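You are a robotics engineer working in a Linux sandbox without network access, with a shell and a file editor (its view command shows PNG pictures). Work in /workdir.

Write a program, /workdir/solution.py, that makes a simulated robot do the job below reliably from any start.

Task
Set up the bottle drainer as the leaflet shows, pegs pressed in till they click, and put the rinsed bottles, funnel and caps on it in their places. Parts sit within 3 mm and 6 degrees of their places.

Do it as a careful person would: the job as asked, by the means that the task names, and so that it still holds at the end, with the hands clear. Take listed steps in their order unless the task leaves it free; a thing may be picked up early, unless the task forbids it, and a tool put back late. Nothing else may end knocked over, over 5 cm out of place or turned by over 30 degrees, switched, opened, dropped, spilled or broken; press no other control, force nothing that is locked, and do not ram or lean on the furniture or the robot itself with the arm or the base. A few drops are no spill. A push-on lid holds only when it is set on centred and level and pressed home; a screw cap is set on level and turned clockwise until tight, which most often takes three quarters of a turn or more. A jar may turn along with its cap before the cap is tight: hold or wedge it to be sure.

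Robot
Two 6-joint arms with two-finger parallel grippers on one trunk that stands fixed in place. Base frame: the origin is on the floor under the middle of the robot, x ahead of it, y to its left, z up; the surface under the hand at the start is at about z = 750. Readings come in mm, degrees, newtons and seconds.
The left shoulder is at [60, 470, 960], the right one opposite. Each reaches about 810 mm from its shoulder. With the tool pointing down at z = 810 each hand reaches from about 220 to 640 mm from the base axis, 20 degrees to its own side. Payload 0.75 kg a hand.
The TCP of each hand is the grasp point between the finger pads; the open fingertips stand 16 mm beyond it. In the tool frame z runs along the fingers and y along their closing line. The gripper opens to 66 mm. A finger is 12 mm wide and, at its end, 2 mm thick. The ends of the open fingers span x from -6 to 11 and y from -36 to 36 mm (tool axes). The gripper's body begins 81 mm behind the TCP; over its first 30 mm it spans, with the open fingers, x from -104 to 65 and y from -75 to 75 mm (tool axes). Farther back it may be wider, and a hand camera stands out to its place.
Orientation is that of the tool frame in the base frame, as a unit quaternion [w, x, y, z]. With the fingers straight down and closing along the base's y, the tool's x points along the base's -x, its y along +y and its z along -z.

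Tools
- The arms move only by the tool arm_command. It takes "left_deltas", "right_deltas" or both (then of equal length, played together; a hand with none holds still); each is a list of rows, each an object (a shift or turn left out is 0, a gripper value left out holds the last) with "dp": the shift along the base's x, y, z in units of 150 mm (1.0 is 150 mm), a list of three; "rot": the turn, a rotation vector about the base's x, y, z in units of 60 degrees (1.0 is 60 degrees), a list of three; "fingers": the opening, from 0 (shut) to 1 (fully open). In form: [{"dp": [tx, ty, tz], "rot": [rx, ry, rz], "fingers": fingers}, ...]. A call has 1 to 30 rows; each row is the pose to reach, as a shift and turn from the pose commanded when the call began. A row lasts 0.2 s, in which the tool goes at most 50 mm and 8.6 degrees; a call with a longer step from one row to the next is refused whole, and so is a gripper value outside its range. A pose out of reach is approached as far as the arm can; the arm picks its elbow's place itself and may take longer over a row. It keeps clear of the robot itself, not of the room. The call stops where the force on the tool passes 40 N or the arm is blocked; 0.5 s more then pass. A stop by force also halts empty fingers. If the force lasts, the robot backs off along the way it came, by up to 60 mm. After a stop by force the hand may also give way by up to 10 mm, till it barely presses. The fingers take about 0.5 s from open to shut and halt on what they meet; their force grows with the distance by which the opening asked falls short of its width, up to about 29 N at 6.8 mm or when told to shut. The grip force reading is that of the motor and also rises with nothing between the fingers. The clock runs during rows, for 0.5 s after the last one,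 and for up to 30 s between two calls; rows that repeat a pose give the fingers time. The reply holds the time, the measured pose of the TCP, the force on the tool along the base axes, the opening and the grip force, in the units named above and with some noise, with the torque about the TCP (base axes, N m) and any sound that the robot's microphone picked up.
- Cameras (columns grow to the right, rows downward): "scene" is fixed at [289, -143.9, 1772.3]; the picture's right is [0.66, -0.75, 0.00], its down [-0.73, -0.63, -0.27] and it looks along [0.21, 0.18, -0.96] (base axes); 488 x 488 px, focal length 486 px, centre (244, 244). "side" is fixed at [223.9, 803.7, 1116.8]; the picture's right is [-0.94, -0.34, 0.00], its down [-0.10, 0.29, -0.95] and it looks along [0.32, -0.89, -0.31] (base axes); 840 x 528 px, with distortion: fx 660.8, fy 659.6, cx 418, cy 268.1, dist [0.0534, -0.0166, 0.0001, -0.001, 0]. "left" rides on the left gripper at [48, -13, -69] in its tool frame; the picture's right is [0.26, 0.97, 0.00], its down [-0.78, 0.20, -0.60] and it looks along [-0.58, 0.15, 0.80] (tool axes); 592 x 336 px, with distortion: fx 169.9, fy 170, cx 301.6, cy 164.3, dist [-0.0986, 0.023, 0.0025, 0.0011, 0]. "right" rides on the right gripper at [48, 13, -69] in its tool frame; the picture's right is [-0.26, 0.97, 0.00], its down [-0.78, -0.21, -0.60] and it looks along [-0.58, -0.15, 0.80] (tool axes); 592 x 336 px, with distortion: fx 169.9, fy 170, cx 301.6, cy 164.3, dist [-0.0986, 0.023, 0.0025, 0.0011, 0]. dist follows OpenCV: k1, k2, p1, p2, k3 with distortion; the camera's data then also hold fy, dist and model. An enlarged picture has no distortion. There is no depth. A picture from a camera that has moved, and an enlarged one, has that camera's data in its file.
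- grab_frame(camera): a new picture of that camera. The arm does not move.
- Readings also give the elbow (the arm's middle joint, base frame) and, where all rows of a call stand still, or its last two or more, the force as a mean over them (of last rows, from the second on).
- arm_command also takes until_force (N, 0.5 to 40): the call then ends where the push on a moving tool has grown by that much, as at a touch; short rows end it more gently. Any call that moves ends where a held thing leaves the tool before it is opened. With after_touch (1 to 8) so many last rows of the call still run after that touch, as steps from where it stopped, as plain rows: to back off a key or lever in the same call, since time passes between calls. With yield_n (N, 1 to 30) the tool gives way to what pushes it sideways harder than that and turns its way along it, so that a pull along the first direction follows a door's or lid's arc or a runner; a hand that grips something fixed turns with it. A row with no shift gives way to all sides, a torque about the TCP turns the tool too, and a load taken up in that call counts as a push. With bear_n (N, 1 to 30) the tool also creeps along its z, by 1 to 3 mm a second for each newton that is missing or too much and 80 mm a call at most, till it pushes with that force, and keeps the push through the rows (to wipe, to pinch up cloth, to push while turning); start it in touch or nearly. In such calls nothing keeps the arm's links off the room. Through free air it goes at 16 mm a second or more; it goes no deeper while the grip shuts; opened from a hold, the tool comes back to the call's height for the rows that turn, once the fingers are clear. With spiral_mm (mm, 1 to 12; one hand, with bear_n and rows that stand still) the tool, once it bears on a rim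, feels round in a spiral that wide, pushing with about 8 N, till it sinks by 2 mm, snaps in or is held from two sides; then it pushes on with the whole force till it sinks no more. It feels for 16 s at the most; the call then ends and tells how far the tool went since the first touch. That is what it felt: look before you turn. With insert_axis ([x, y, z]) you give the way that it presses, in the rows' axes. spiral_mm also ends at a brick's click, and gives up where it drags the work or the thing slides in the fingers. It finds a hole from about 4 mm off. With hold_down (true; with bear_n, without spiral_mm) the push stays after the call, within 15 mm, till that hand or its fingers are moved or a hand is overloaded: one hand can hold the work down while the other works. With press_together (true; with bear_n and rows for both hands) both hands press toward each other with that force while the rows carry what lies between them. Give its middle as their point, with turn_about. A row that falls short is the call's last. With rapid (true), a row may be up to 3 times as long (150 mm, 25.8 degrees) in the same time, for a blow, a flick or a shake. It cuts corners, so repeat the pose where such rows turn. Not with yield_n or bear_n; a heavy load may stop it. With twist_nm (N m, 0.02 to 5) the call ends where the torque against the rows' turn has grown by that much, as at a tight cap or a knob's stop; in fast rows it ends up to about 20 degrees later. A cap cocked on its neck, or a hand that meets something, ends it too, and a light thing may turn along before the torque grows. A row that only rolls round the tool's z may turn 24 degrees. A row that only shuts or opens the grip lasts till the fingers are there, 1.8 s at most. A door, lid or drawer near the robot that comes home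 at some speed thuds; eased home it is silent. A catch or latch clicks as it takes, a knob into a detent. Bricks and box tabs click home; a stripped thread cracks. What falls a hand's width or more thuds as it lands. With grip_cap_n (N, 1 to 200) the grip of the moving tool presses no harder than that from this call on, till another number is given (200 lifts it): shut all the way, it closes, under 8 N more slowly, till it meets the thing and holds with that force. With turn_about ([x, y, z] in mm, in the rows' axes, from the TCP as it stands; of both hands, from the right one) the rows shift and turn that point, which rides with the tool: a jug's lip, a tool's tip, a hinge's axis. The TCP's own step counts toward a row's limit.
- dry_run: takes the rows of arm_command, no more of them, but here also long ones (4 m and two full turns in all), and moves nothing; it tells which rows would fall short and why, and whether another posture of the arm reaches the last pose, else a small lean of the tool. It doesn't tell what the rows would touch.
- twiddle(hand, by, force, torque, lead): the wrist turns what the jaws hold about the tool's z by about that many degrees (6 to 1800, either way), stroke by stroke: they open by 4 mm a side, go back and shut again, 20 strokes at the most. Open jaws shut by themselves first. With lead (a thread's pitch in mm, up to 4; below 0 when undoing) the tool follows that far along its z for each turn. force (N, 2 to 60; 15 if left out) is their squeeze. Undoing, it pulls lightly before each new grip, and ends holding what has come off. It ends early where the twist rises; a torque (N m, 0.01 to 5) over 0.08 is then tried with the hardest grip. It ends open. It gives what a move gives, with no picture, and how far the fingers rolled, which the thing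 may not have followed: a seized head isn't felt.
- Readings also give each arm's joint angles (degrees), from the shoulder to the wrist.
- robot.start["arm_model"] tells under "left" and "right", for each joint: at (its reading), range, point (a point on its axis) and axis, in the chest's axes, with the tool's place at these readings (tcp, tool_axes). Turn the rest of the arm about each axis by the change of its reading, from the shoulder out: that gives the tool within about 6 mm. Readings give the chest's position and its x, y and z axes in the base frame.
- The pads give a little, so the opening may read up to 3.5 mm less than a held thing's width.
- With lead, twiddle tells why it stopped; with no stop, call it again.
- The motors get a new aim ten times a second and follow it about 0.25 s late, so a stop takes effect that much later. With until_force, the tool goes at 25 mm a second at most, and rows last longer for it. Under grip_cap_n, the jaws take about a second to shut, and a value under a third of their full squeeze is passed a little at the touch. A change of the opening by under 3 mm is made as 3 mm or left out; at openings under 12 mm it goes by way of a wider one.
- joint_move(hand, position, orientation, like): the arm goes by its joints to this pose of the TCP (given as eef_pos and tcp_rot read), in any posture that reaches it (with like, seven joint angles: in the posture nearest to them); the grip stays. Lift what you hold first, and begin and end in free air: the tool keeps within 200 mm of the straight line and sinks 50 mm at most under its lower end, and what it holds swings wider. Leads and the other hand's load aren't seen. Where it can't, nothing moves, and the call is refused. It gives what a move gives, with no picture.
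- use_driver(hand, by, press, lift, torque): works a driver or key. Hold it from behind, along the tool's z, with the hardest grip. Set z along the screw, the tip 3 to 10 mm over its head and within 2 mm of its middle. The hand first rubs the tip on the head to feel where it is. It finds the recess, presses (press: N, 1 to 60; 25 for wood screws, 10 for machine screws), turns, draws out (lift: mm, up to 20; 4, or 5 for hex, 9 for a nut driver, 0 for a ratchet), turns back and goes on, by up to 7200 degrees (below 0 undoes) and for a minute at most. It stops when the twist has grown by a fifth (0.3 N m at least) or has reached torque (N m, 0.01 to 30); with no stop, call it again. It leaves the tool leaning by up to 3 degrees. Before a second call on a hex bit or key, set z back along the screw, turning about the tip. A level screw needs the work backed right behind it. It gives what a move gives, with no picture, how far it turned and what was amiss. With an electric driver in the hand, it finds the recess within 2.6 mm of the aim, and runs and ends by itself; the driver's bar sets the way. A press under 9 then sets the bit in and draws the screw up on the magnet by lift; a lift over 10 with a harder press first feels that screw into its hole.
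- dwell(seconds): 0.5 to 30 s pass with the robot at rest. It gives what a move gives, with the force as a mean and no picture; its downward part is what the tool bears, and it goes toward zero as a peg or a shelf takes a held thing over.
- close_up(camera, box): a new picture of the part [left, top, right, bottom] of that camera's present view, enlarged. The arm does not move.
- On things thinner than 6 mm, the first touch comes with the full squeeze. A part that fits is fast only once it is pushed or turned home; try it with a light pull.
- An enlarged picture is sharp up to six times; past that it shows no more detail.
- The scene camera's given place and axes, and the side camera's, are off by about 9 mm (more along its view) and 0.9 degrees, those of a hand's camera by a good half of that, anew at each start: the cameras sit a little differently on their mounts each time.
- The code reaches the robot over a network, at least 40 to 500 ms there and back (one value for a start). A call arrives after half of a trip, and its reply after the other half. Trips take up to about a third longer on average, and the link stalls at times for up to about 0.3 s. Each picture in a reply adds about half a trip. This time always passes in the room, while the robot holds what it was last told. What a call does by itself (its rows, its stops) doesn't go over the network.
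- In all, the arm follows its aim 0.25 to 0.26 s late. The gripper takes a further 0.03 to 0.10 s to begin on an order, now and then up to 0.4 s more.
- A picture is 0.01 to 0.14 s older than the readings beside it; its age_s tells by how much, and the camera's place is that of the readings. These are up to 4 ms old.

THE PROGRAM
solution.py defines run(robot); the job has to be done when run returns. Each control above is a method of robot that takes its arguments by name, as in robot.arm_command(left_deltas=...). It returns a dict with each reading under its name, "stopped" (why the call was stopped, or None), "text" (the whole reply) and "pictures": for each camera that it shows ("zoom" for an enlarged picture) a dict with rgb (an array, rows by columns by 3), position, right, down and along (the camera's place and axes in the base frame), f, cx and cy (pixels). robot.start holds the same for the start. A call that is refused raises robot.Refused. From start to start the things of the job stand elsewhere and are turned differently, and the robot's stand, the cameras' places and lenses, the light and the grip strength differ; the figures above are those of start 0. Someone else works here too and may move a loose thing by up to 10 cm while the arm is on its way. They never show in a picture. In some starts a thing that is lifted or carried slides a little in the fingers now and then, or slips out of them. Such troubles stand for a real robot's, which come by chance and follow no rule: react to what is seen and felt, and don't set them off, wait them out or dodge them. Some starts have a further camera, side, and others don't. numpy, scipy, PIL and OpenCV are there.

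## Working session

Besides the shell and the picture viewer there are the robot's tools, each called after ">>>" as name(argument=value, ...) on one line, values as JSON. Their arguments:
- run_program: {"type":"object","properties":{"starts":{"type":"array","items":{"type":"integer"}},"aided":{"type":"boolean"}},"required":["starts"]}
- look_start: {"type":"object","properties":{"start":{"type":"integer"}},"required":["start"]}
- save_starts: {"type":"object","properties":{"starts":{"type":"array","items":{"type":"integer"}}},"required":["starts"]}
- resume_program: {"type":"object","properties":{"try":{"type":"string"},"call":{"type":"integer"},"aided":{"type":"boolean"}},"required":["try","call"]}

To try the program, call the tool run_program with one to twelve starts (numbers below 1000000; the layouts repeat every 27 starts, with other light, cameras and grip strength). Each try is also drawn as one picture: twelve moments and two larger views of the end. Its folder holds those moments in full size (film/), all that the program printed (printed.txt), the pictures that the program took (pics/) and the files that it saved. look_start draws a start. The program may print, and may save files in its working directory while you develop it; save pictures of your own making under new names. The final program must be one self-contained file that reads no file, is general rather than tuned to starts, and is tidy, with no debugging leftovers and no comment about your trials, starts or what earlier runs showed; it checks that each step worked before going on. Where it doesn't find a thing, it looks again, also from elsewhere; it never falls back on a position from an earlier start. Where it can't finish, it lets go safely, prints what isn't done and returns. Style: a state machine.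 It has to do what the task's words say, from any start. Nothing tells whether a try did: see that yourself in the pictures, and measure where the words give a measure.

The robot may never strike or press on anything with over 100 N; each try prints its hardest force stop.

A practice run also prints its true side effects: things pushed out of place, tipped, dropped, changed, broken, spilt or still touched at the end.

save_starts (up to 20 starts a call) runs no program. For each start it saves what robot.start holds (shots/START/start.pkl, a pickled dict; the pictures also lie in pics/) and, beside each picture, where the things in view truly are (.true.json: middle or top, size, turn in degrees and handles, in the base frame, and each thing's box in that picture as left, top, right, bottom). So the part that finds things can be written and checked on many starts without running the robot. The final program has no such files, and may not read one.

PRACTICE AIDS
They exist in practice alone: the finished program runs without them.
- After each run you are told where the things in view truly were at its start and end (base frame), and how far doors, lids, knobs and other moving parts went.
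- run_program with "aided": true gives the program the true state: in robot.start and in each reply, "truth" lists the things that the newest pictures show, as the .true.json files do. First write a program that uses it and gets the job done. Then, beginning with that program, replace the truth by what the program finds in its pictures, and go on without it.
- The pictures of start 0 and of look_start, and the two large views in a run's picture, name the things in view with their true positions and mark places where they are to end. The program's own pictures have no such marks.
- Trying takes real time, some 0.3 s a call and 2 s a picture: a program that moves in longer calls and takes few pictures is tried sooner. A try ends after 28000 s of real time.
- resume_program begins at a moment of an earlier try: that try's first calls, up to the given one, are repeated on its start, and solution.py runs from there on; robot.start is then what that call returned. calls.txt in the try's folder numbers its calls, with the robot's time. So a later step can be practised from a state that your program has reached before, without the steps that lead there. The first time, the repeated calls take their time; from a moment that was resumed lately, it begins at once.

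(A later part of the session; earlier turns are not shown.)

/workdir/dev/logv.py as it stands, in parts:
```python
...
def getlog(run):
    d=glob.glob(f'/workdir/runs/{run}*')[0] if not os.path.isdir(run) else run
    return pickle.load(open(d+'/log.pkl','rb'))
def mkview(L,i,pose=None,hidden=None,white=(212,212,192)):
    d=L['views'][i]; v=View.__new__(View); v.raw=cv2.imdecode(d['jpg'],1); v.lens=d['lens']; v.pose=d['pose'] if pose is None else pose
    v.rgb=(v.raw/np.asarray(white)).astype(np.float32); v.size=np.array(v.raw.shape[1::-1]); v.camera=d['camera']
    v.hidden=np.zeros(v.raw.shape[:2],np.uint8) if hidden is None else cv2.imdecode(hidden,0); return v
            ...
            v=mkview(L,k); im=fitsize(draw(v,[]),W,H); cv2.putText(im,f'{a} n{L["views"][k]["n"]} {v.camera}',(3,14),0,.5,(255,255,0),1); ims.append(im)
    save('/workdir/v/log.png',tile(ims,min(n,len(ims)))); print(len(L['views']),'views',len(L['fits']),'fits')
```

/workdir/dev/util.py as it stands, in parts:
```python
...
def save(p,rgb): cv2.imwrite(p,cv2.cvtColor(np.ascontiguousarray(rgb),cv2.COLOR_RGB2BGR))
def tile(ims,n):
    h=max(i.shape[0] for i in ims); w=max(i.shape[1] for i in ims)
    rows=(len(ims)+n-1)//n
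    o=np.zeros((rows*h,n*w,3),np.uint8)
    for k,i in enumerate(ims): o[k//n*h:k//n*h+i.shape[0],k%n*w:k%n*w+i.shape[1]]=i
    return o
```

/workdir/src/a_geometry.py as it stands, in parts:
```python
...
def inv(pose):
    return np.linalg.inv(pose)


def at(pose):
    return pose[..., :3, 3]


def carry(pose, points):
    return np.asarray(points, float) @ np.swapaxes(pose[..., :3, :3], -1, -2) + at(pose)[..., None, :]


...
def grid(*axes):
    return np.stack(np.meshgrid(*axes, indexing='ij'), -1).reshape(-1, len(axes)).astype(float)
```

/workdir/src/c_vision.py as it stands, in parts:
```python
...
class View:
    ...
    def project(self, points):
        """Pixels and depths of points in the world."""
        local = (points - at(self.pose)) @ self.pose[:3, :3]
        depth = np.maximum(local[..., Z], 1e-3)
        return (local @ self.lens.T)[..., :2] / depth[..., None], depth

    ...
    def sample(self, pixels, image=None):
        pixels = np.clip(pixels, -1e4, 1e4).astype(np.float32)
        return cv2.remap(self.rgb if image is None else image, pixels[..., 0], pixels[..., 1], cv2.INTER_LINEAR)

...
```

```bash
cd /workdir; grep -v "settle" runs/016_start19/trace.txt | grep -A150 "== fetch green" | cut -c1-170 | head -170
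```

```text
[357 684] == fetch green bottle  cpu 43
[359 688]     fit#722 BIG_BOTTLE green ['left'] sup 0.99/133 [-0.09 -0.57  1.02  0.08  0.09  0.26]
[361 693]     steer left err [-0.03 -0.99  0.5  -0.18  0.03  0.54]
[362 694]     gripped left 43.7 N 27.0
[363 696] == hand_over green bottle left h48 tilt70 head180 roll180 cpu 43
[367 709]     steer right err [-0.08 -0.32 -1.14 -0.51  0.14 -0.01]
[369 709]     fit#723 BIG_BOTTLE green ['right', 'left'] sup 0.50/189 [ 1.63  1.07  1.21  0.62 -0.74  0.89]
[369 709] TROUBLE hand_over green bottle the green bottle is not where it was
[369 709] == recover green bottle left h48 tilt70 head180 roll180 cpu 43
[369 709] == survey green bottle  cpu 43
[373 721]     fit#724 DRAINER white ['scene'] sup 1.00/252 [ 1.77 -0.14  0.01 -0.   -0.    1.6 ]
[373 721]     fit#725 DRAINER white ['scene'] sup 0.99/258 [ 1.75 -0.26  0.01  0.   -0.   -2.38]
[373 721]     fit#726 DRAINER white ['scene'] sup 0.94/286 [ 1.79 -0.01  0.02  0.   -0.    5.57]
[374 721]     fit#727 DRAINER white ['scene'] sup 1.00/264 [ 0.2   0.12 -0.11 -0.    0.    0.  ]
[376 721]     fit#728 BOTTLE_TRAY black ['scene'] sup 0.96/160 [-1.13  2.58 -1.03 -0.38 -0.12  0.47]
[376 721]     fit#729 BOTTLE_TRAY black ['scene'] sup 0.96/160 [-1.13  2.58 -1.03 -0.38 -0.13 -2.53]
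[376 721]     fit#730 BOTTLE_TRAY black ['scene'] sup 0.96/160 [-1.13  2.58 -1.03 -0.39 -0.11  3.47]
[376 721]     fit#731 PARTS_TRAY blue ['scene'] sup 0.97/160 [ 1.57  0.49 -6.28 -0.02  0.79  0.42]
[376 721]     fit#732 PARTS_TRAY blue ['scene'] sup 0.97/160 [ 1.57  0.49 -6.28 -0.04  0.79 -2.58]
[376 721]     fit#733 PARTS_TRAY blue ['scene'] sup 0.97/160 [ 1.5   0.5  -6.24 -0.01  0.77  3.42]
[376 721]     fit#734 HOLDER black ['scene'] sup 0.55/160 [-1.66  0.41  0.23 -0.05 -0.14  0.07]
[376 721]     fit#735 RAIL teal ['scene'] sup 0.56/159 [ 0.78 -0.64  0.19 -0.07 -0.22  3.84]
[376 721]     fit#736 RAIL teal ['scene'] sup 0.56/159 [ 0.78 -0.64  0.19 -0.07 -0.22  3.84]
[376 721]     fit#737 RAIL teal ['scene'] sup 0.48/149 [-0.94  0.14  0.15 -0.06 -0.21  3.75]
[376 721]     fit#738 RAIL teal ['scene'] sup 0.48/149 [-0.94  0.14  0.15 -0.06 -0.21  3.75]
[376 721]     fit#739 RAIL teal ['scene'] sup 0.44/160 [ 2.68  0.27  0.16 -0.04 -0.21  3.8 ]
[376 721]     fit#740 RAIL teal ['scene'] sup 0.44/160 [ 2.68  0.27  0.16 -0.04 -0.21  3.8 ]
[376 721]     fit#741 BIG_BOTTLE pink ['scene'] sup 0.99/187 [-0.09 -0.36  0.3   0.11 -0.01  3.54]
[376 721]     fit#742 BIG_BOTTLE pink ['scene'] sup 0.99/187 [-2.1   1.63  0.31  0.1   0.04 -8.4 ]
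[376 721]     fit#743 BIG_BOTTLE pink ['scene'] sup 0.57/188 [-0.09  3.63  0.17  0.07  0.05 -8.56]
[376 721]     fit#744 BIG_BOTTLE pink ['scene'] sup 0.61/189 [-3.22 -1.47  0.23  0.09 -0.    3.48]
[376 721]     fit#745 BIG_BOTTLE pink ['scene'] sup 0.20/186 [-1.64  3.05 -0.01 -0.01  0.01 -0.84]
[376 721]     fit#746 BIG_BOTTLE pink ['scene'] sup 0.16/184 [-3.05  0.   -0.01  0.   -0.01 -1.95]
[376 721]     fit#747 SMALL_BOTTLE purple ['scene'] sup 0.94/181 [-1.17 -0.21  0.17  0.03 -0.01  3.44]
[376 721]     fit#748 SMALL_BOTTLE purple ['scene'] sup 0.96/182 [-1.16 -1.63  0.16  0.03  0.02 -8.48]
[376 721]     fit#749 SMALL_BOTTLE purple ['scene'] sup 0.43/185 [ 0.09 -0.13 -0.03 -0.01  0.01  4.88]
[376 721]     fit#750 SMALL_BOTTLE purple ['scene'] sup 0.55/183 [ 0.79 -0.19  0.06  0.01 -0.01  2.48]
[376 721]     fit#751 SMALL_BOTTLE purple ['scene'] sup 0.42/182 [ 0.65 -1.09 -0.03 -0.    0.04  1.34]
[376 721]     fit#752 SMALL_BOTTLE purple ['scene'] sup 0.45/185 [-1.34  3.81 -0.01 -0.02  0.03 -6.42]
[376 721]     fit#753 SMALL_BOTTLE orange ['scene'] sup 0.98/182 [-0.07 -0.26  0.15  0.    0.01  3.52]
[376 721]     fit#754 SMALL_BOTTLE orange ['scene'] sup 0.98/182 [-1.49 -0.26  0.15 -0.    0.05 -8.4 ]
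[376 721]     fit#755 SMALL_BOTTLE orange ['scene'] sup 0.44/185 [-0.06 -0.34 -0.06 -0.   -0.01  5.35]
[376 721]     fit#756 SMALL_BOTTLE orange ['scene'] sup 0.60/183 [ 0.26 -0.2   0.08  0.   -0.01  2.6 ]
[376 721]     fit#757 SMALL_BOTTLE orange ['scene'] sup 0.40/184 [-1.37  3.46 -0.06 -0.01  0.03 -5.73]
[376 721]     fit#758 SMALL_BOTTLE orange ['scene'] sup 0.43/182 [ 0.21 -1.31 -0.    0.01  0.07  1.06]
[376 721]     fit#759 SMALL_BOTTLE yellow ['scene'] sup 0.97/183 [-0.36 -0.38  0.11  0.04  0.03  3.55]
[376 721]     fit#760 SMALL_BOTTLE yellow ['scene'] sup 0.97/182 [-1.78  1.04  0.11  0.03  0.07 -8.36]
[376 721]     fit#761 SMALL_BOTTLE yellow ['scene'] sup 0.39/186 [-1.67  3.59 -0.07 -0.01  0.04 -6.28]
[376 721]     fit#762 SMALL_BOTTLE yellow ['scene'] sup 0.42/183 [-1.76  3.75 -0.06 -0.    0.    5.25]
[376 721]     fit#763 SMALL_BOTTLE yellow ['scene'] sup 0.97/182 [ -3.19   5.27   0.13   0.01   0.11 -20.28]
[376 721]     fit#764 SMALL_BOTTLE yellow ['scene'] sup 0.52/185 [ 0.07 -0.41  0.06  0.02 -0.02  2.86]
[376 721]     fit#765 CAP white ['scene'] sup 0.95/83 [-0.03 -0.09 -0.05 -0.01  0.01 -7.5 ]
[376 721]     fit#766 CAP white ['scene'] sup 0.89/83 [ 0.12  0.19 -0.05 -0.01 -0.03 -6.44]
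[376 721]     fit#767 CAP white ['scene'] sup 0.93/83 [ 0.08  0.38 -0.05 -0.02  0.    7.53]
[376 721]     fit#768 CAP white ['scene'] sup 0.89/83 [ 0.12  0.19 -0.05 -0.01 -0.03 -6.44]
[376 721]     fit#769 CAP white ['scene'] sup 0.93/83 [ 0.08  0.38 -0.05 -0.02  0.    7.53]
[376 721]     fit#770 CAP white ['scene'] sup 0.95/83 [ 0.14  0.06 -0.05 -0.01  0.01  8.6 ]
[376 721]     fit#771 CAP white ['scene'] sup 0.89/83 [ 0.12  0.19 -0.05 -0.01 -0.03 -6.44]
[376 721]     fit#772 CAP white ['scene'] sup 0.93/83 [ 0.08  0.38 -0.05 -0.02  0.    7.53]
[376 721]     fit#773 CAP white ['scene'] sup 0.82/83 [-0.93  0.09 -0.09  0.01 -0.08 -8.39]
[376 721]     fit#774 CAP white ['scene'] sup 0.89/83 [ 0.12  0.19 -0.05 -0.01 -0.03 -6.44]
[376 721]     fit#775 CAP white ['scene'] sup 0.82/83 [-0.93  0.09 -0.09  0.01 -0.08 -8.39]
[376 721]     fit#776 CAP white ['scene'] sup 0.51/83 [-0.58  0.49 -0.02  0.03 -0.   -0.  ]
[376 721]     fit#777 CAP white ['scene'] sup 0.82/83 [-0.93  0.09 -0.09  0.01 -0.08 -8.39]
[376 721]     fit#778 CAP white ['scene'] sup 0.51/83 [-0.58  0.49 -0.02  0.03 -0.   -0.  ]
[376 721]     fit#779 CAP white ['scene'] sup 0.53/83 [ 0.1   0.51 -0.01 -0.03  0.01  0.26]
[377 721]     fit#780 RAIL teal ['scene'] sup 0.56/159 [ 0.78 -0.64  0.19 -0.07 -0.22  3.84]
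[377 721]     fit#781 RAIL teal ['scene'] sup 0.56/159 [ 0.78 -0.64  0.19 -0.07 -0.22  3.84]
[377 721]     fit#782 RAIL teal ['scene'] sup 0.48/149 [-0.94  0.14  0.15 -0.06 -0.21  3.75]
[377 721]     fit#783 RAIL teal ['scene'] sup 0.48/149 [-0.94  0.14  0.15 -0.06 -0.21  3.75]
[377 721]     fit#784 RAIL teal ['scene'] sup 0.44/160 [ 2.68  0.27  0.16 -0.04 -0.21  3.8 ]
[377 721]     fit#785 RAIL teal ['scene'] sup 0.44/160 [ 2.68  0.27  0.16 -0.04 -0.21  3.8 ]
[377 721]     fit#786 RAIL teal ['scene'] sup 0.60/160 [-0.66 -0.34  0.23 -0.03 -0.24 -6.68]
[377 721]     fit#787 RAIL teal ['scene'] sup 0.60/160 [-0.66 -0.34  0.23 -0.03 -0.24 -6.68]
[377 721]     fit#788 RAIL teal ['scene'] sup 0.50/150 [-0.17  0.02  0.14 -0.02 -0.2  -6.23]
[377 721]     fit#789 RAIL teal ['scene'] sup 0.50/150 [-0.17  0.02  0.14 -0.02 -0.2  -6.23]
[377 721]     fit#790 RAIL teal ['scene'] sup 0.47/160 [-0.78  0.36  0.16 -0.   -0.22 -6.78]
[377 721]     fit#791 RAIL teal ['scene'] sup 0.47/160 [-0.78  0.36  0.16 -0.   -0.22 -6.78]
[377 721]     fit#792 RAIL teal ['scene'] sup 0.40/154 [-0.79  0.12  0.13 -0.06 -0.19  3.65]
[377 721]     fit#793 RAIL teal ['scene'] sup 0.40/154 [-0.79  0.12  0.13 -0.06 -0.19  3.65]
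[377 721]     fit#794 RAIL teal ['scene'] sup 0.39/145 [-0.15  0.03  0.12 -0.06 -0.16  3.42]
[377 721]     fit#795 RAIL teal ['scene'] sup 0.39/145 [-0.15  0.03  0.12 -0.06 -0.16  3.42]
[377 721]     fit#796 RAIL teal ['scene'] sup 0.41/154 [ 1.72 -0.19  0.13 -0.02 -0.17 -6.72]
[377 721]     fit#797 RAIL teal ['scene'] sup 0.41/154 [ 1.72 -0.19  0.13 -0.02 -0.17 -6.72]
[377 721]     fit#798 RAIL teal ['scene'] sup 0.38/146 [-2.06  0.25  0.12 -0.06 -0.16  3.64]
[377 721]     fit#799 RAIL teal ['scene'] sup 0.38/146 [-2.06  0.25  0.12 -0.06 -0.16  3.64]
[377 721]     fit#800 RAIL teal ['scene'] sup 0.39/144 [ 1.96 -0.21  0.12 -0.02 -0.16 -6.09]
[377 721]     fit#801 RAIL teal ['scene'] sup 0.39/144 [ 1.96 -0.21  0.12 -0.02 -0.16 -6.09]
[377 721]     fit#802 RAIL teal ['scene'] sup 0.43/146 [ 2.31 -0.33  0.12 -0.02 -0.16 -6.33]
[377 721]     fit#803 RAIL teal ['scene'] sup 0.43/146 [ 2.31 -0.33  0.12 -0.02 -0.16 -6.33]
[377 721]     fit#804 RAIL teal ['scene'] sup 0.56/159 [ 0.78 -0.64  0.19 -0.07 -0.22  3.84]
[377 721]     fit#805 RAIL teal ['scene'] sup 0.56/159 [ 0.78 -0.64  0.19 -0.07 -0.22  3.84]
[377 721]     fit#806 RAIL teal ['scene'] sup 0.48/149 [-0.94  0.14  0.15 -0.06 -0.21  3.75]
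[377 721]     fit#807 RAIL teal ['scene'] sup 0.48/149 [-0.94  0.14  0.15 -0.06 -0.21  3.75]
[377 721]     fit#808 RAIL teal ['scene'] sup 0.44/160 [ 2.68  0.27  0.16 -0.04 -0.21  3.8 ]
[377 721]     fit#809 RAIL teal ['scene'] sup 0.44/160 [ 2.68  0.27  0.16 -0.04 -0.21  3.8 ]
[377 721]     fit#810 RAIL teal ['scene'] sup 0.60/160 [-0.66 -0.34  0.23 -0.03 -0.24 -6.68]
[377 721]     fit#811 RAIL teal ['scene'] sup 0.60/160 [-0.66 -0.34  0.23 -0.03 -0.24 -6.68]
[377 721]     fit#812 RAIL teal ['scene'] sup 0.50/150 [-0.17  0.02  0.14 -0.02 -0.2  -6.23]
[377 721]     fit#813 RAIL teal ['scene'] sup 0.50/150 [-0.17  0.02  0.14 -0.02 -0.2  -6.23]
[377 721]     fit#814 RAIL teal ['scene'] sup 0.47/160 [-0.78  0.36  0.16 -0.   -0.22 -6.78]
[377 721]     fit#815 RAIL teal ['scene'] sup 0.47/160 [-0.78  0.36  0.16 -0.   -0.22 -6.78]
[377 721]     fit#816 RAIL teal ['scene'] sup 0.40/154 [-0.79  0.12  0.13 -0.06 -0.19  3.65]
[377 721]     fit#817 RAIL teal ['scene'] sup 0.40/154 [-0.79  0.12  0.13 -0.06 -0.19  3.65]
[377 721]     fit#818 RAIL teal ['scene'] sup 0.39/145 [-0.15  0.03  0.12 -0.06 -0.16  3.42]
[377 721]     fit#819 RAIL teal ['scene'] sup 0.39/145 [-0.15  0.03  0.12 -0.06 -0.16  3.42]
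[377 721]     fit#820 RAIL teal ['scene'] sup 0.41/154 [ 1.72 -0.19  0.13 -0.02 -0.17 -6.72]
[377 721]     fit#821 RAIL teal ['scene'] sup 0.41/154 [ 1.72 -0.19  0.13 -0.02 -0.17 -6.72]
[377 721]     fit#822 RAIL teal ['scene'] sup 0.38/146 [-2.06  0.25  0.12 -0.06 -0.16  3.64]
[377 721]     fit#823 RAIL teal ['scene'] sup 0.38/146 [-2.06  0.25  0.12 -0.06 -0.16  3.64]
[377 721]     fit#824 RAIL teal ['scene'] sup 0.39/144 [ 1.96 -0.21  0.12 -0.02 -0.16 -6.09]
[377 721]     fit#825 RAIL teal ['scene'] sup 0.39/144 [ 1.96 -0.21  0.12 -0.02 -0.16 -6.09]
[377 721]     fit#826 RAIL teal ['scene'] sup 0.43/146 [ 2.31 -0.33  0.12 -0.02 -0.16 -6.33]
[377 721]     fit#827 RAIL teal ['scene'] sup 0.43/146 [ 2.31 -0.33  0.12 -0.02 -0.16 -6.33]
[377 721]   found cap rail[ 603 -243  773] green bottle? pink bottle[609 327 772] purple bottle[463 167 770] orange bottle[459 242 770] yellow bottle[454 317 770] cap 1[ 
[377 721] == align green bottle left h47 tilt70 head180 roll180 cpu 47
[377 721] == hand_over green bottle left h47 tilt70 head180 roll180 cpu 47
[381 738]     steer right err [-0.23 -0.05 -0.09 -0.11 -0.16  0.35]
[383 738]     fit#828 BIG_BOTTLE green ['right', 'left'] sup 0.52/184 [ 0.1   1.54 -1.6   3.65 -3.29 -1.99]
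[385 743]     steer right err [ 0.55  0.21  1.67 -0.18 -0.6   0.12]
[386 744]     gripped right 42.1 N 28.1
[388 749] == align green bottle right h94 tilt55 head0 roll0 cpu 47
[392 757]     fit#829 DRAINER white ['left'] sup 1.00/175 [ 0.21  0.12  0.25  0.   -0.05  0.03]
[392 757]     fit#830 DRAINER white ['right'] sup 0.00/0 [0. 0. 0. 0. 0. 0.]
[392 757]     fit#831 BIG_BOTTLE green ['right', 'left'] sup 0.71/126 [-2.71 -1.11  5.78 -1.61  3.21  0.2 ]
[392 757]   measure slide 8.2 offset [  1.52   3.66 137.57] turn [0.98 2.74 1.85]
[395 759]     fit#832 DRAINER white ['left'] sup 1.00/184 [-0.9   0.12 -0.16  0.04  0.   -0.05]
[395 759]     fit#833 DRAINER white ['right'] sup 0.00/0 [0. 0. 0. 0. 0. 0.]
[395 759]     fit#834 BIG_BOTTLE green ['right', 'left'] sup 0.72/144 [-1.17 -0.26  0.43 -0.69  0.93 -1.28]
[395 759]   measure slide 2.1 offset [  0.92  -1.54 129.76] turn [-0.79  0.91  1.15]
[398 762]     fit#835 DRAINER white ['left'] sup 1.00/182 [-0.89  0.19 -0.35  0.07 -0.01 -0.02]
[398 762]     fit#836 DRAINER white ['right'] sup 0.00/0 [0. 0. 0. 0. 0. 0.]
[398 762]     fit#837 BIG_BOTTLE green ['right', 'left'] sup 0.64/144 [ 0.75 -0.01 -0.47 -0.58 -0.55 -1.17]
[398 762]   measure slide 1.6 offset [  1.04  -1.96 128.77] turn [-0.84 -0.31  0.94]
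[401 765]     fit#838 DRAINER white ['left'] sup 1.00/178 [-0.64 -0.04 -0.42  0.07  0.   -0.05]
[401 765]     fit#839 DRAINER white ['right'] sup 0.00/0 [0. 0. 0. 0. 0. 0.]
[401 765]     fit#840 BIG_BOTTLE green ['right', 'left'] sup 0.66/143 [-0.42 -0.05  0.28 -0.7   0.85 -0.65]
[401 765]   measure slide 1.3 offset [ -0.38   0.32 129.32] turn [0.07 0.64 1.24]
[401 765] == lower green bottle right h96 tilt55 head-0 roll0 cpu 48
[402 767]     steer right err [-0.44  0.25 -0.11 -0.19  0.05  0.12]
[403 770]     steer right err [ 0.1   0.46  1.65 -0.07 -0.07 -0.09]
[404 772]     steer right err [-0.28  0.82 -0.02  0.04 -0.01  0.08]
[405 773]     steer right err [-0.99 -0.1  -2.33 -0.    0.37 -0.06]
[407 776] == check green bottle right h96 tilt55 head-0 roll0 cpu 48
[409 776]     fit#841 DRAINER white ['left'] sup 0.99/180 [-1.13 -0.21  0.13  0.03 -0.02 -0.09]
[409 776]     fit#842 DRAINER white ['right'] sup 0.00/0 [0. 0. 0. 0. 0. 0.]
[409 776]     fit#843 BIG_BOTTLE green ['right', 'left'] sup 0.77/233 [ -2.95   2.59  -0.2    0.58  -5.8  -13.61]
[409 776]   seat [  2.83   2.63   0.11   0.43  -5.81 -13.59] miss [ 9.94 14.78]
[409 776] == fetch green bottle  cpu 48
[411 779]     fit#844 BIG_BOTTLE green ['right'] sup 0.90/155 [ 2.36  0.49  0.53  0.08 -0.05 -0.03]
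[413 783]     steer right err [-0.33  0.53  1.86  0.02 -0.31  0.42]
[414 784]     gripped right 43.9 N 28.7
[415 789] == align green bottle right h94 tilt55 head0 roll0 cpu 48
[418 791]     fit#845 DRAINER white ['left'] sup 1.00/175 [-0.05 -0.48  1.31 -0.03 -0.07 -0.05]
[418 791]     fit#846 DRAINER white ['right'] sup 0.00/0 [0. 0. 0. 0. 0. 0.]
[418 791]     fit#847 BIG_BOTTLE green ['right', 'left'] sup 0.65/124 [-3.22 -0.79  3.81 -0.57  4.2  -1.94]
[418 791]   measure slide 7.1 offset [ -1.25   0.14 140.  ] turn [-1.44  3.57  2.2 ]
[423 799]     fit#848 DRAINER white ['left'] sup 1.00/176 [-0.07 -0.14  1.88 -0.07 -0.09 -0.  ]
[423 799]     fit#849 DRAINER white ['right'] sup 0.00/0 [0. 0. 0. 0. 0. 0.]
[423 799]     fit#850 BIG_BOTTLE green ['right', 'left'] sup 0.61/140 [ 0.02 -0.05 -0.28 -0.04  0.61 -0.6 ]
[423 799]   measure slide 1.6 offset [ -0.17  -0.41 130.9 ] turn [-0.31  0.22  0.12]
[423 799] == lower green bottle right h96 tilt55 head0 roll0 cpu 49
[424 802]     steer right err [-0.29  0.9  -0.03  0.11  0.18  0.2 ]
[425 804]     steer right err [-0.08  0.09  0.9  -0.33  0.09 -0.02]
[426 806]     steer right err [-0.11  0.34 -0.35  0.13 -0.   -0.04]
[427 807]     steer right err [ 0.13  0.09  1.28  0.06 -0.08  0.08]
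[428 808]     steer right err [ 0.52  0.12  0.74  0.24 -0.14  0.08]
[430 811] == check green bottle right h96 tilt55 head0 roll0 cpu 49
[432 811]     fit#851 DRAINER white ['left'] sup 0.99/174 [ 0.21 -0.2   2.51 -0.11 -0.12 -0.  ]
[432 811]     fit#852 DRAINER white ['right'] sup 0.17/6 [ 0.39 -0.03  0.24 -0.03 -0.03  0.03]
```

```bash
cd /workdir/dev; cat lib.py util.py; python - <<'E'
from logv import *
L=getlog('016_start13')
for i,v in enumerate(L['views'][:70]): print(i,v['n'],v['camera'],int(v['lens'][0,0]),at(v['pose']).round(0),end=' | ')
E
ls ../runs/016_start13 ../runs/016_start13/film; ls ../runs/016_start13/pics | head
```

```text
import glob,pickle,time,sys,os,json
for f in sorted(glob.glob('/workdir/src/[a-z]_*.py')): exec(compile(open(f).read(),f,'exec'))
from util import load,truth,save,tile
np.set_printoptions(precision=2,suppress=True,linewidth=200)
def draw(view,items,scale=1,gamma=.7):
    im=(255*np.clip(view.rgb/1.1,0,1)**gamma).astype(np.uint8)
    im[view.hidden>0]=(im[view.hidden>0]*.7+[60,0,60]).astype(np.uint8)
    im=cv2.resize(im,None,fx=scale,fy=scale,interpolation=cv2.INTER_CUBIC)
    for shape,pose,col in items:
        P,n=outline(view,shape,pose,True)
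        if not len(P): continue
        for u in (view.project(carry(pose,P))[0]+.5)*scale-.5: im[int(round(u[1])),int(round(u[0]))]=col
    return im
import pickle, json, numpy as np, cv2, glob, os
def load(s): return pickle.load(open(f'/workdir/shots/{s}/start.pkl','rb'))
def truth(s):
    out=[]
    for f in sorted(glob.glob(f'/workdir/shots/{s}/pics/*.true.json')):
        for t in json.load(open(f))['things']:
            if not any(o['name']==t['name'] and o['centre']==t['centre'] for o in out): out.append(t)
    return out
def save(p,rgb): cv2.imwrite(p,cv2.cvtColor(np.ascontiguousarray(rgb),cv2.COLOR_RGB2BGR))
def tile(ims,n):
    h=max(i.shape[0] for i in ims); w=max(i.shape[1] for i in ims)
    rows=(len(ims)+n-1)//n
    o=np.zeros((rows*h,n*w,3),np.uint8)
    for k,i in enumerate(ims): o[k//n*h:k//n*h+i.shape[0],k%n*w:k%n*w+i.shape[1]]=i
    return o
0 5 scene 637 [ 622.  -89. 1747.] | 1 6 scene 1334 [ 622.  -89. 1747.] | 2 7 scene 920 [ 616.  -78. 1748.] | 3 8 scene 851 [ 616.  -78. 1748.] | 4 10 right 279 [ 319. -236. 1018.] | 5 12 right 291 [ 463. -156. 1005.] | 6 14 right 325 [ 261. -200. 1016.] | 7 16 right 244 [272.  30. 948.] | 8 18 right 282 [ 573. -168. 1043.] | 9 22 right 286 [ 178.  -26. 1033.] | 10 26 left 278 [ 331.  232. 1015.] | 11 28 left 264 [404.  78. 988.] | 12 30 left 297 [ 176.   55. 1021.] | 13 32 left 285 [ 198.   30. 1044.] | 14 34 left 223 [519. 102. 954.] | 15 36 left 344 [ 353.  226. 1036.] | 16 38 right 203 [ 328. -119.  845.] | 17 46 left 322 [454. 273. 971.] | 18 47 right 169 [405.  48. 853.] | 19 51 left 324 [454. 273. 971.] | 20 52 right 169 [408.  48. 843.] | 21 56 left 324 [454. 273. 971.] | 22 57 right 169 [408.  46. 840.] | 23 65 right 201 [ 334. -161.  859.] | 24 73 left 321 [372. 208. 980.] | 25 74 right 169 [466. -88. 863.]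 | 26 76 left 325 [372. 208. 980.] | 27 77 right 169 [470. -90. 853.] | 28 86 right 195 [ 356. -179.  848.] | 29 94 left 268 [370. 151. 997.] | 30 95 right 169 [ 463. -172.  849.] | 31 99 left 267 [370. 151. 997.] | 32 100 right 169 [ 465. -174.  839.] | 33 106 scene 644 [ 631.  -78. 1748.] | 34 107 scene 1335 [ 631.  -78. 1748.] | 35 108 scene 931 [ 631.  -78. 1748.] | 36 109 scene 869 [ 631.  -78. 1748.] | 37 113 left 280 [466. 194. 966.] | 38 114 right 169 [395. -71. 846.] | 39 117 left 286 [466. 194. 966.] | 40 118 right 169 [398. -71. 840.] | 41 120 left 287 [466. 194. 966.] | 42 121 right 169 [397. -72. 839.] | 43 129 right 246 [ 284. -280.  875.] | 44 136 left 361 [508. 214. 959.] | 45 137 right 169 [286.  17. 875.] | 46 141 left 368 [508. 214. 959.] | 47 142 right 169 [289.  16. 868.] | 48 145 left 370 [508. 214. 959.] | 49 146 right 169 [287.  15. 866.] | 50 155 scene 644 [ 631.  -78. 1748.] | 51 156 scene 1334 [ 631.  -78. 1748.] | 52 157 scene 931 [ 631.  -78. 1748.] | 53 158 scene 869 [ 631.  -78. 1748.] | 54 162 left 359 [511. 211. 956.] | 55 163 right 169 [287.  14. 875.] | 56 165 left 367 [511. 211. 956.] | 57 166 right 169 [288.  15. 868.] | 58 175 scene 644 [ 631.  -78. 1748.] | 59 176 scene 1334 [ 631.  -78. 1748.] | 60 177 scene 931 [ 631.  -78. 1748.] | 61 178 scene 869 [ 631.  -78. 1748.] | 62 182 left 359 [510. 211. 958.] | 63 183 right 169 [287.  15. 876.] | 64 187 left 367 [510. 211. 958.] | 65 188 right 169 [288.  14. 868.] | 66 197 scene 644 [ 631.  -78. 1748.] | 67 198 scene 1334 [ 631.  -78. 1748.] | 68 199 scene 931 [ 631.  -78. 1748.] | 69 200 scene 869 [ 631.  -78. 1748.] | ../runs/016_start13:
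calls.txt
film
film.png
log.pkl
pics
printed.txt
solution.py
trace.txt

../runs/016_start13/film:
00_0s.png
01_32s.png
02_69s.png
03_97s.png
04_129s.png
05_167s.png
06_239s.png
07_303s.png
08_381s.png
09_478s.png
10_657s.png
11_766s.png
000_left.json
000_left.png
000_right.json
000_right.png
000_scene.json
000_scene.png
000_side.json
000_side.png
006_zoom.json
006_zoom.png
```

```bash
cd /workdir/dev; python - <<'E'
from logv import *
L=getlog('016_start13')
def rect(i,xr,yr,z=0,s=5):
    f=[f for f in L['fits'] if f['views'][0][0]==i and f['shape']=='DRAINER']
    f=max(f,key=lambda f:f['support']); v=mkview(L,*f['views'][0]); deck=f['pose']
    xs=np.arange(xr[1],xr[0],-1/s); ys=np.arange(yr[1],yr[0],-1/s)
    P=carry(deck,grid(xs,ys,[z])); im=v.sample(v.project(P)[0].reshape(len(xs),len(ys),2))
    im=(255*np.clip(im/1.15,0,1)**1.6).astype(np.uint8)
    cv2.putText(im,f'{i} cam {carry(inv(deck),[at(v.pose)])[0].round()}',(3,14),0,.5,(255,0,0),1)
    return im
ims=[rect(i,(-102,-45),(-130,130)) for i in (8,9,14,45)]
save('/workdir/v/log.png',tile(ims,1))
E
```

```text
(no output)
```

View /workdir/v/log.png

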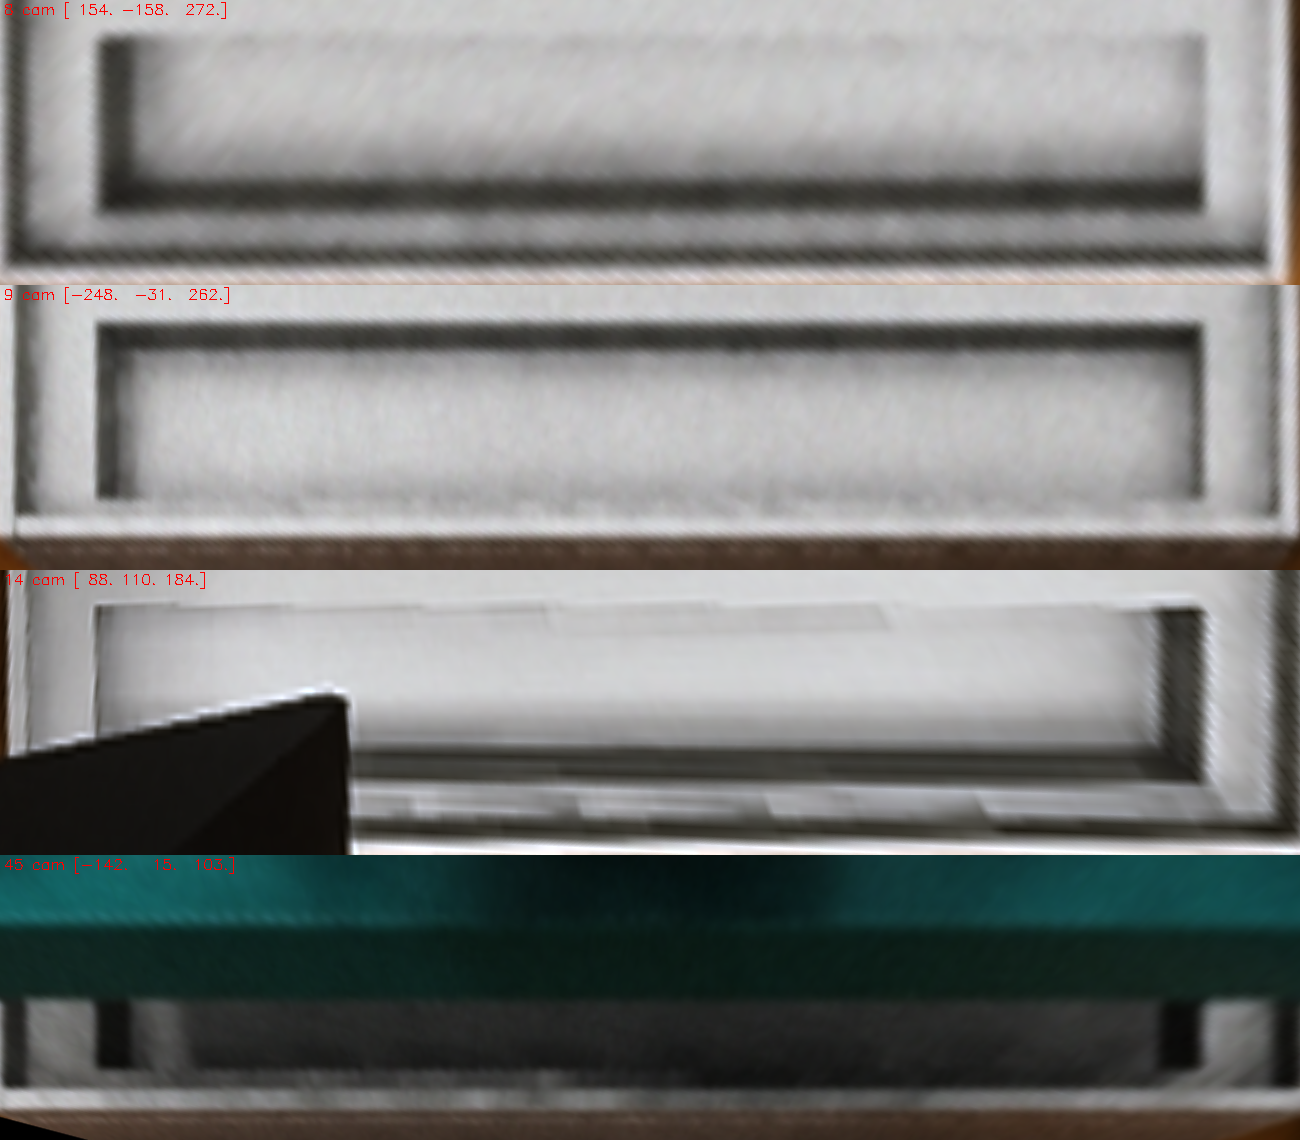

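```bash
cd /workdir/dev; python logv.py 016_start19 f723 f828 f831 f840 f843 f844 -g; grep -v "settle\|'scene'\|DRAINER" ../runs/016_start19/trace.txt | awk -F'[][ ]' '$2>=430' | grep "seat\|TROUBLE\|== fetch\|BOTTLE" | cut -c1-130 | head -70
```

```text
176 views 905 fits
[432 811]     fit#853 BIG_BOTTLE green ['right', 'left'] sup 0.75/244 [-2.63  2.04  0.01  0.26 -6.61  2.13]
[432 811]   seat [ 4.96  3.07  0.42  0.1  -6.61  2.21] miss [9.34 6.97]
[432 811] == fetch green bottle  cpu 49
[434 814]     fit#854 BIG_BOTTLE green ['right'] sup 0.92/154 [1.5  0.56 0.65 0.07 0.41 0.91]
[441 826]     fit#857 BIG_BOTTLE green ['right', 'left'] sup 0.69/145 [-2.32 -1.17  2.42  0.85  4.35 -0.48]
[446 834]     fit#860 BIG_BOTTLE green ['right', 'left'] sup 0.73/161 [-0.3   0.02 -0.09  0.57  0.2   0.31]
[455 846]     fit#863 BIG_BOTTLE green ['right', 'left'] sup 0.75/271 [-1.48  2.26  0.32  0.97 -6.94 -5.17]
[455 846]   seat [ 5.92  4.02  0.77  0.8  -6.96 -5.1 ] miss [9.29 8.67]
[455 846] == fetch green bottle  cpu 50
[457 849]     fit#864 BIG_BOTTLE green ['right'] sup 0.84/145 [ 0.88  0.34 -0.11 -0.4   0.8   1.73]
[464 861]     fit#867 BIG_BOTTLE green ['right', 'left'] sup 0.66/144 [-2.89 -0.98  2.37 -0.44  4.61 -1.84]
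[467 864]     fit#870 BIG_BOTTLE green ['right', 'left'] sup 0.70/169 [-0.33 -0.08 -0.22 -0.04  0.52 -0.07]
[476 876]     fit#873 BIG_BOTTLE green ['right', 'left'] sup 0.76/247 [-1.17  2.34  0.35  0.63 -7.17 -0.98]
[476 876]   seat [ 6.14  3.74  0.82  0.46 -7.19 -1.05] miss [9.46 7.28]
[476 876] == fetch green bottle  cpu 50
[478 879]     fit#874 BIG_BOTTLE green ['right'] sup 0.87/136 [ 0.79  0.57 -0.04 -0.21  0.57  2.29]
[485 892]     fit#877 BIG_BOTTLE green ['right', 'left'] sup 0.72/140 [-3.22 -1.19  3.41  0.42  5.38 -0.52]
[488 895]     fit#880 BIG_BOTTLE green ['right', 'left'] sup 0.72/159 [-0.59  0.01 -0.04  0.39  0.35  0.19]
[497 907]     fit#883 BIG_BOTTLE green ['right', 'left'] sup 0.74/276 [-2.06  1.69  0.03  0.89 -7.12 -2.18]
[497 907]   seat [ 6.41  3.87  0.51  0.71 -7.14 -1.98] miss [9.06 7.44]
[497 907] == fetch pink bottle  cpu 51
[500 917]     fit#884 BIG_BOTTLE pink ['left'] sup 1.00/138 [ 0.51 -0.43  0.88  0.05  0.03  0.21]
[510 945]     fit#887 BIG_BOTTLE pink ['left', 'right'] sup 0.79/234 [ 0.75 -0.59  1.33  3.58 -0.23  1.92]
[515 952]     fit#890 BIG_BOTTLE pink ['left', 'right'] sup 0.66/229 [-0.02  0.68 -0.05  1.33  0.57  1.94]
[519 958]     fit#893 BIG_BOTTLE pink ['left', 'right'] sup 0.65/232 [-1.86  0.68  1.39  2.82  1.97 -2.1 ]
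[524 965]     fit#896 BIG_BOTTLE pink ['left', 'right'] sup 0.59/231 [-0.27  0.3   0.16  1.33  0.28  0.22]
[528 971]     fit#899 BIG_BOTTLE pink ['left', 'right'] sup 0.66/227 [ 0.48  0.24 -0.19  1.53 -0.66  0.56]
[537 982]     fit#902 BIG_BOTTLE pink ['left', 'right'] sup 0.74/241 [-1.12 -0.89 -0.47  0.21 -1.36  1.95]
[537 982]   seat [   0.66    1.66   -0.45    2.12    0.27 -178.04] miss [2.6  2.38]
[537 982] == fetch purple bottle  cpu 53
[539 989]     fit#903 SMALL_BOTTLE purple ['left'] sup 0.99/178 [ 0.31 -0.42  0.74  0.02 -0.07  0.19]
[550 1016]     fit#904 SMALL_BOTTLE purple ['right', 'left'] sup 0.43/239 [ 0.55  0.68  1.59 -0.31 -1.84 -0.27]
[550 1016] TROUBLE hand_over purple bottle the purple bottle is not where it was
```

View /workdir/v/log.png

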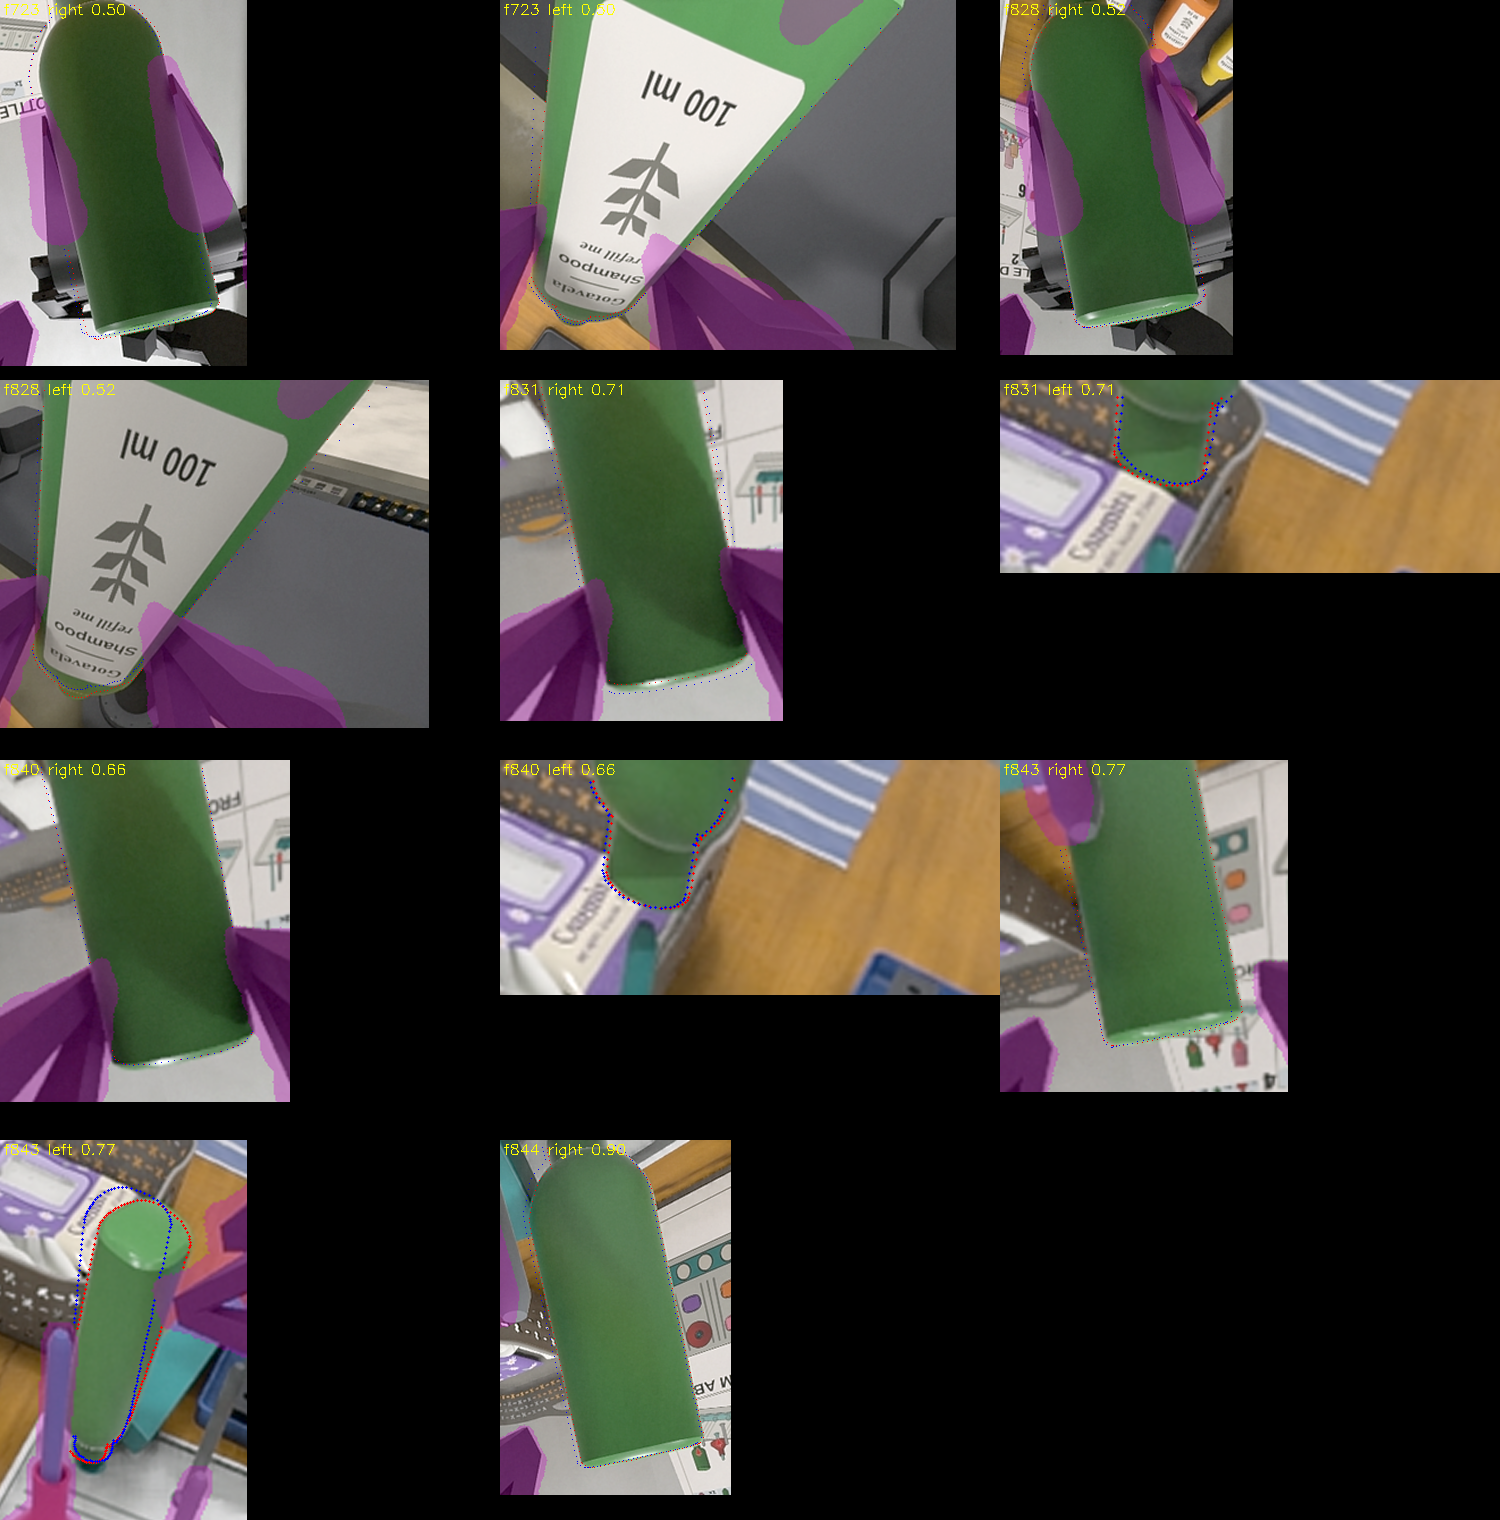

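```bash
cd /workdir; grep -v "settle\|'scene'\|DRAINER" runs/016_start7/trace.txt | grep -A75 "== fetch green" | cut -c1-170 | head -90; cat runs/016_start7/printed.txt | tail -5 | cut -c1-600
```

```text
[345 664] == fetch green bottle  cpu 37
[348 673]     fit#556 BIG_BOTTLE green ['left'] sup 0.98/149 [ 0.89 -0.72 -1.29  0.06  0.06  0.14]
[350 678]     steer left err [-0.47 -0.22 -0.72 -0.01 -0.04  0.27]
[351 679]     gripped left 43.3 N 31.7
[352 681] == align green bottle left h95 tilt75 head180 roll0 cpu 38
[358 699]     fit#559 BIG_BOTTLE green ['left', 'right'] sup 0.66/247 [ 2.07 -0.13  1.26 -0.82 -0.42  1.65]
[358 699]   measure slide 4.2 offset [  2.48  -1.35 137.38] turn [ 1.74 -0.77 -0.17]
[362 704]     fit#562 BIG_BOTTLE green ['left', 'right'] sup 0.61/248 [-0.06 -0.25 -0.66 -1.23  0.71 -0.2 ]
[362 704]   measure slide 2.2 offset [ -0.16   0.69 129.08] turn [0.16 0.74 1.  ]
[362 704] == lower green bottle left h94 tilt75 head0 roll0 cpu 39
[363 706]     steer left err [ 0.69  0.9  -0.57  0.25 -0.12 -0.  ]
[364 709]     steer left err [ 0.49  1.47  0.9  -0.18  0.4   0.25]
[365 711]     steer left err [ 0.03  0.29  0.56  0.49 -0.17 -0.17]
[366 712]     steer left err [ 0.88 -1.17  0.75  0.58 -0.25 -0.09]
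[367 713]     steer left err [-0.35  1.81 -1.77 -0.46  0.02  0.25]
[369 716] == check green bottle left h94 tilt75 head0 roll0 cpu 39
[371 716]     fit#565 BIG_BOTTLE green ['left', 'right'] sup 0.54/284 [-1.07 -1.05 -1.68 -4.13 -1.27 -5.06]
[371 716]   seat [  0.61  -3.48  -1.17  -2.11   6.23 175.15] miss [5.77 6.39]
[371 716] == fetch green bottle  cpu 39
[375 731]     fit#566 BIG_BOTTLE green ['right'] sup 0.85/141 [ 2.46 -0.26  1.15  0.29 -0.26  5.23]
[378 738]     steer right err [-0.49 -0.47 -0.92 -0.02  0.17 -0.09]
[379 740]     gripped right 43.5 N 31.9
[380 744] == align green bottle right h106 tilt55 head180 roll0 cpu 40
[384 750]     fit#569 BIG_BOTTLE green ['right', 'left'] sup 0.60/248 [ 0.22 -0.81  1.03  2.39  1.08  0.74]
[384 750]   measure slide 3.3 offset [ -3.57  -3.11 136.96] turn [-0.92  0.77 -1.64]
[389 758]     fit#572 BIG_BOTTLE green ['right', 'left'] sup 0.67/246 [ 0.65 -0.8  -1.37  1.18 -0.38  1.57]
[389 758]   measure slide 2.6 offset [  1.06  -1.09 131.68] turn [ 0.99 -0.54 -1.99]
[394 765]     fit#575 BIG_BOTTLE green ['right', 'left'] sup 0.67/242 [ 0.56 -0.24 -0.68  1.04 -0.08  0.86]
[394 765]   measure slide 1.5 offset [  0.82  -0.4  129.3 ] turn [ 0.41 -0.12 -1.35]
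[394 765] == lower green bottle right h106 tilt55 head0 roll0 cpu 41
[395 768]     steer right err [-0.18  0.33  2.36 -0.04 -0.4  -0.24]
[396 770]     steer right err [-0.91  2.1   3.06  0.74 -0.39  0.4 ]
[397 772]     steer right err [-1.56  3.96  6.09  1.18 -0.23  0.17]
[398 774]     steer right err [-1.89  3.99  3.43  0.75 -0.18  0.51]
[399 775]     steer right err [-1.98  1.49 -1.05 -0.19  0.13  0.18]
[401 778] == check green bottle right h106 tilt55 head0 roll0 cpu 41
[403 778] TROUBLE check green bottle the drainer is not where it was
[403 778]   seat [  -2.24    1.1     0.     -0.     -0.   -179.82] miss [2.5  0.18]
[403 778] == recover green bottle right h106 tilt55 head0 roll0 cpu 41
[405 781] == survey green bottle  cpu 41
[406 786]   reply: heard: pop
[412 790]   found cap rail[ 337 -266  776] pink bottle[461 394 771] purple bottle[306 243 770] orange bottle[306 319 770] yellow bottle[306 394 770] cap 1[ 265 -360  763]
[412 790] == fetch green bottle  cpu 46
[415 804]     fit#705 BIG_BOTTLE green ['right'] sup 0.01/136 [ 1.05  3.63  0.    0.01 -0.    0.01]
[415 804]     fit#706 BIG_BOTTLE green ['right'] sup 0.05/135 [-5.04  6.   -2.46  2.86  2.54 -0.02]
[415 804] TROUBLE fetch green bottle the green bottle is not where it was
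[415 804] == recover green bottle right h75 tilt55 head180 roll0 cpu 47
[415 804] == survey green bottle  cpu 47
[421 810]   found cap rail[ 337 -266  776] pink bottle[461 394 771] purple bottle[306 243 770] orange bottle[306 319 770] yellow bottle[306 394 770] cap 1[ 265 -360  763]
[421 810] == fetch green bottle  cpu 52
[424 823]     fit#835 BIG_BOTTLE green ['right'] sup 0.01/136 [-0.24 -0.71 -0.   -0.    0.    0.  ]
[424 823]     fit#836 BIG_BOTTLE green ['right'] sup 0.01/136 [-4.97  2.58 -2.08  1.06  2.25  0.03]
[424 823] TROUBLE fetch green bottle the green bottle is not where it was
SUMMARY done 7/18; 119 press cap rail: the cap rail did not snap in | 146 press cap rail: the cap rail did not snap in | 168 press cap rail: the cap rail did not snap in | 190 press cap rail: the cap rail did not snap in | 215 press cap rail: the cap rail did not snap in | 236 press cap rail: the cap rail did not snap in | 371 redo green bottle [5.77 6.39] | 403 check green bottle: the drainer is not where it was | 403 redo green bottle [2.5  0.18] | 415 fetch green bottle: the green bottle is not where it was | 424 fetch green bottle: the green bottle is not where it was
```

```bash
cd /workdir/dev; python - <<'E'
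from logv import *
L=getlog('016_start7')
print([(i,v['n'],v['camera']) for i,v in enumerate(L['views']) if 355<v['n']<412])
E
python logv.py 016_start7 f562 f565 f575 -g
```

```text
[(111, 357, 'right'), (112, 358, 'left'), (113, 361, 'right'), (114, 362, 'left'), (115, 370, 'right'), (116, 371, 'left'), (117, 375, 'right'), (118, 383, 'left'), (119, 384, 'right'), (120, 388, 'left'), (121, 389, 'right'), (122, 393, 'left'), (123, 394, 'right'), (124, 402, 'left'), (125, 403, 'right'), (126, 408, 'scene'), (127, 409, 'scene'), (128, 410, 'scene'), (129, 411, 'scene')]
138 views 837 fits
```

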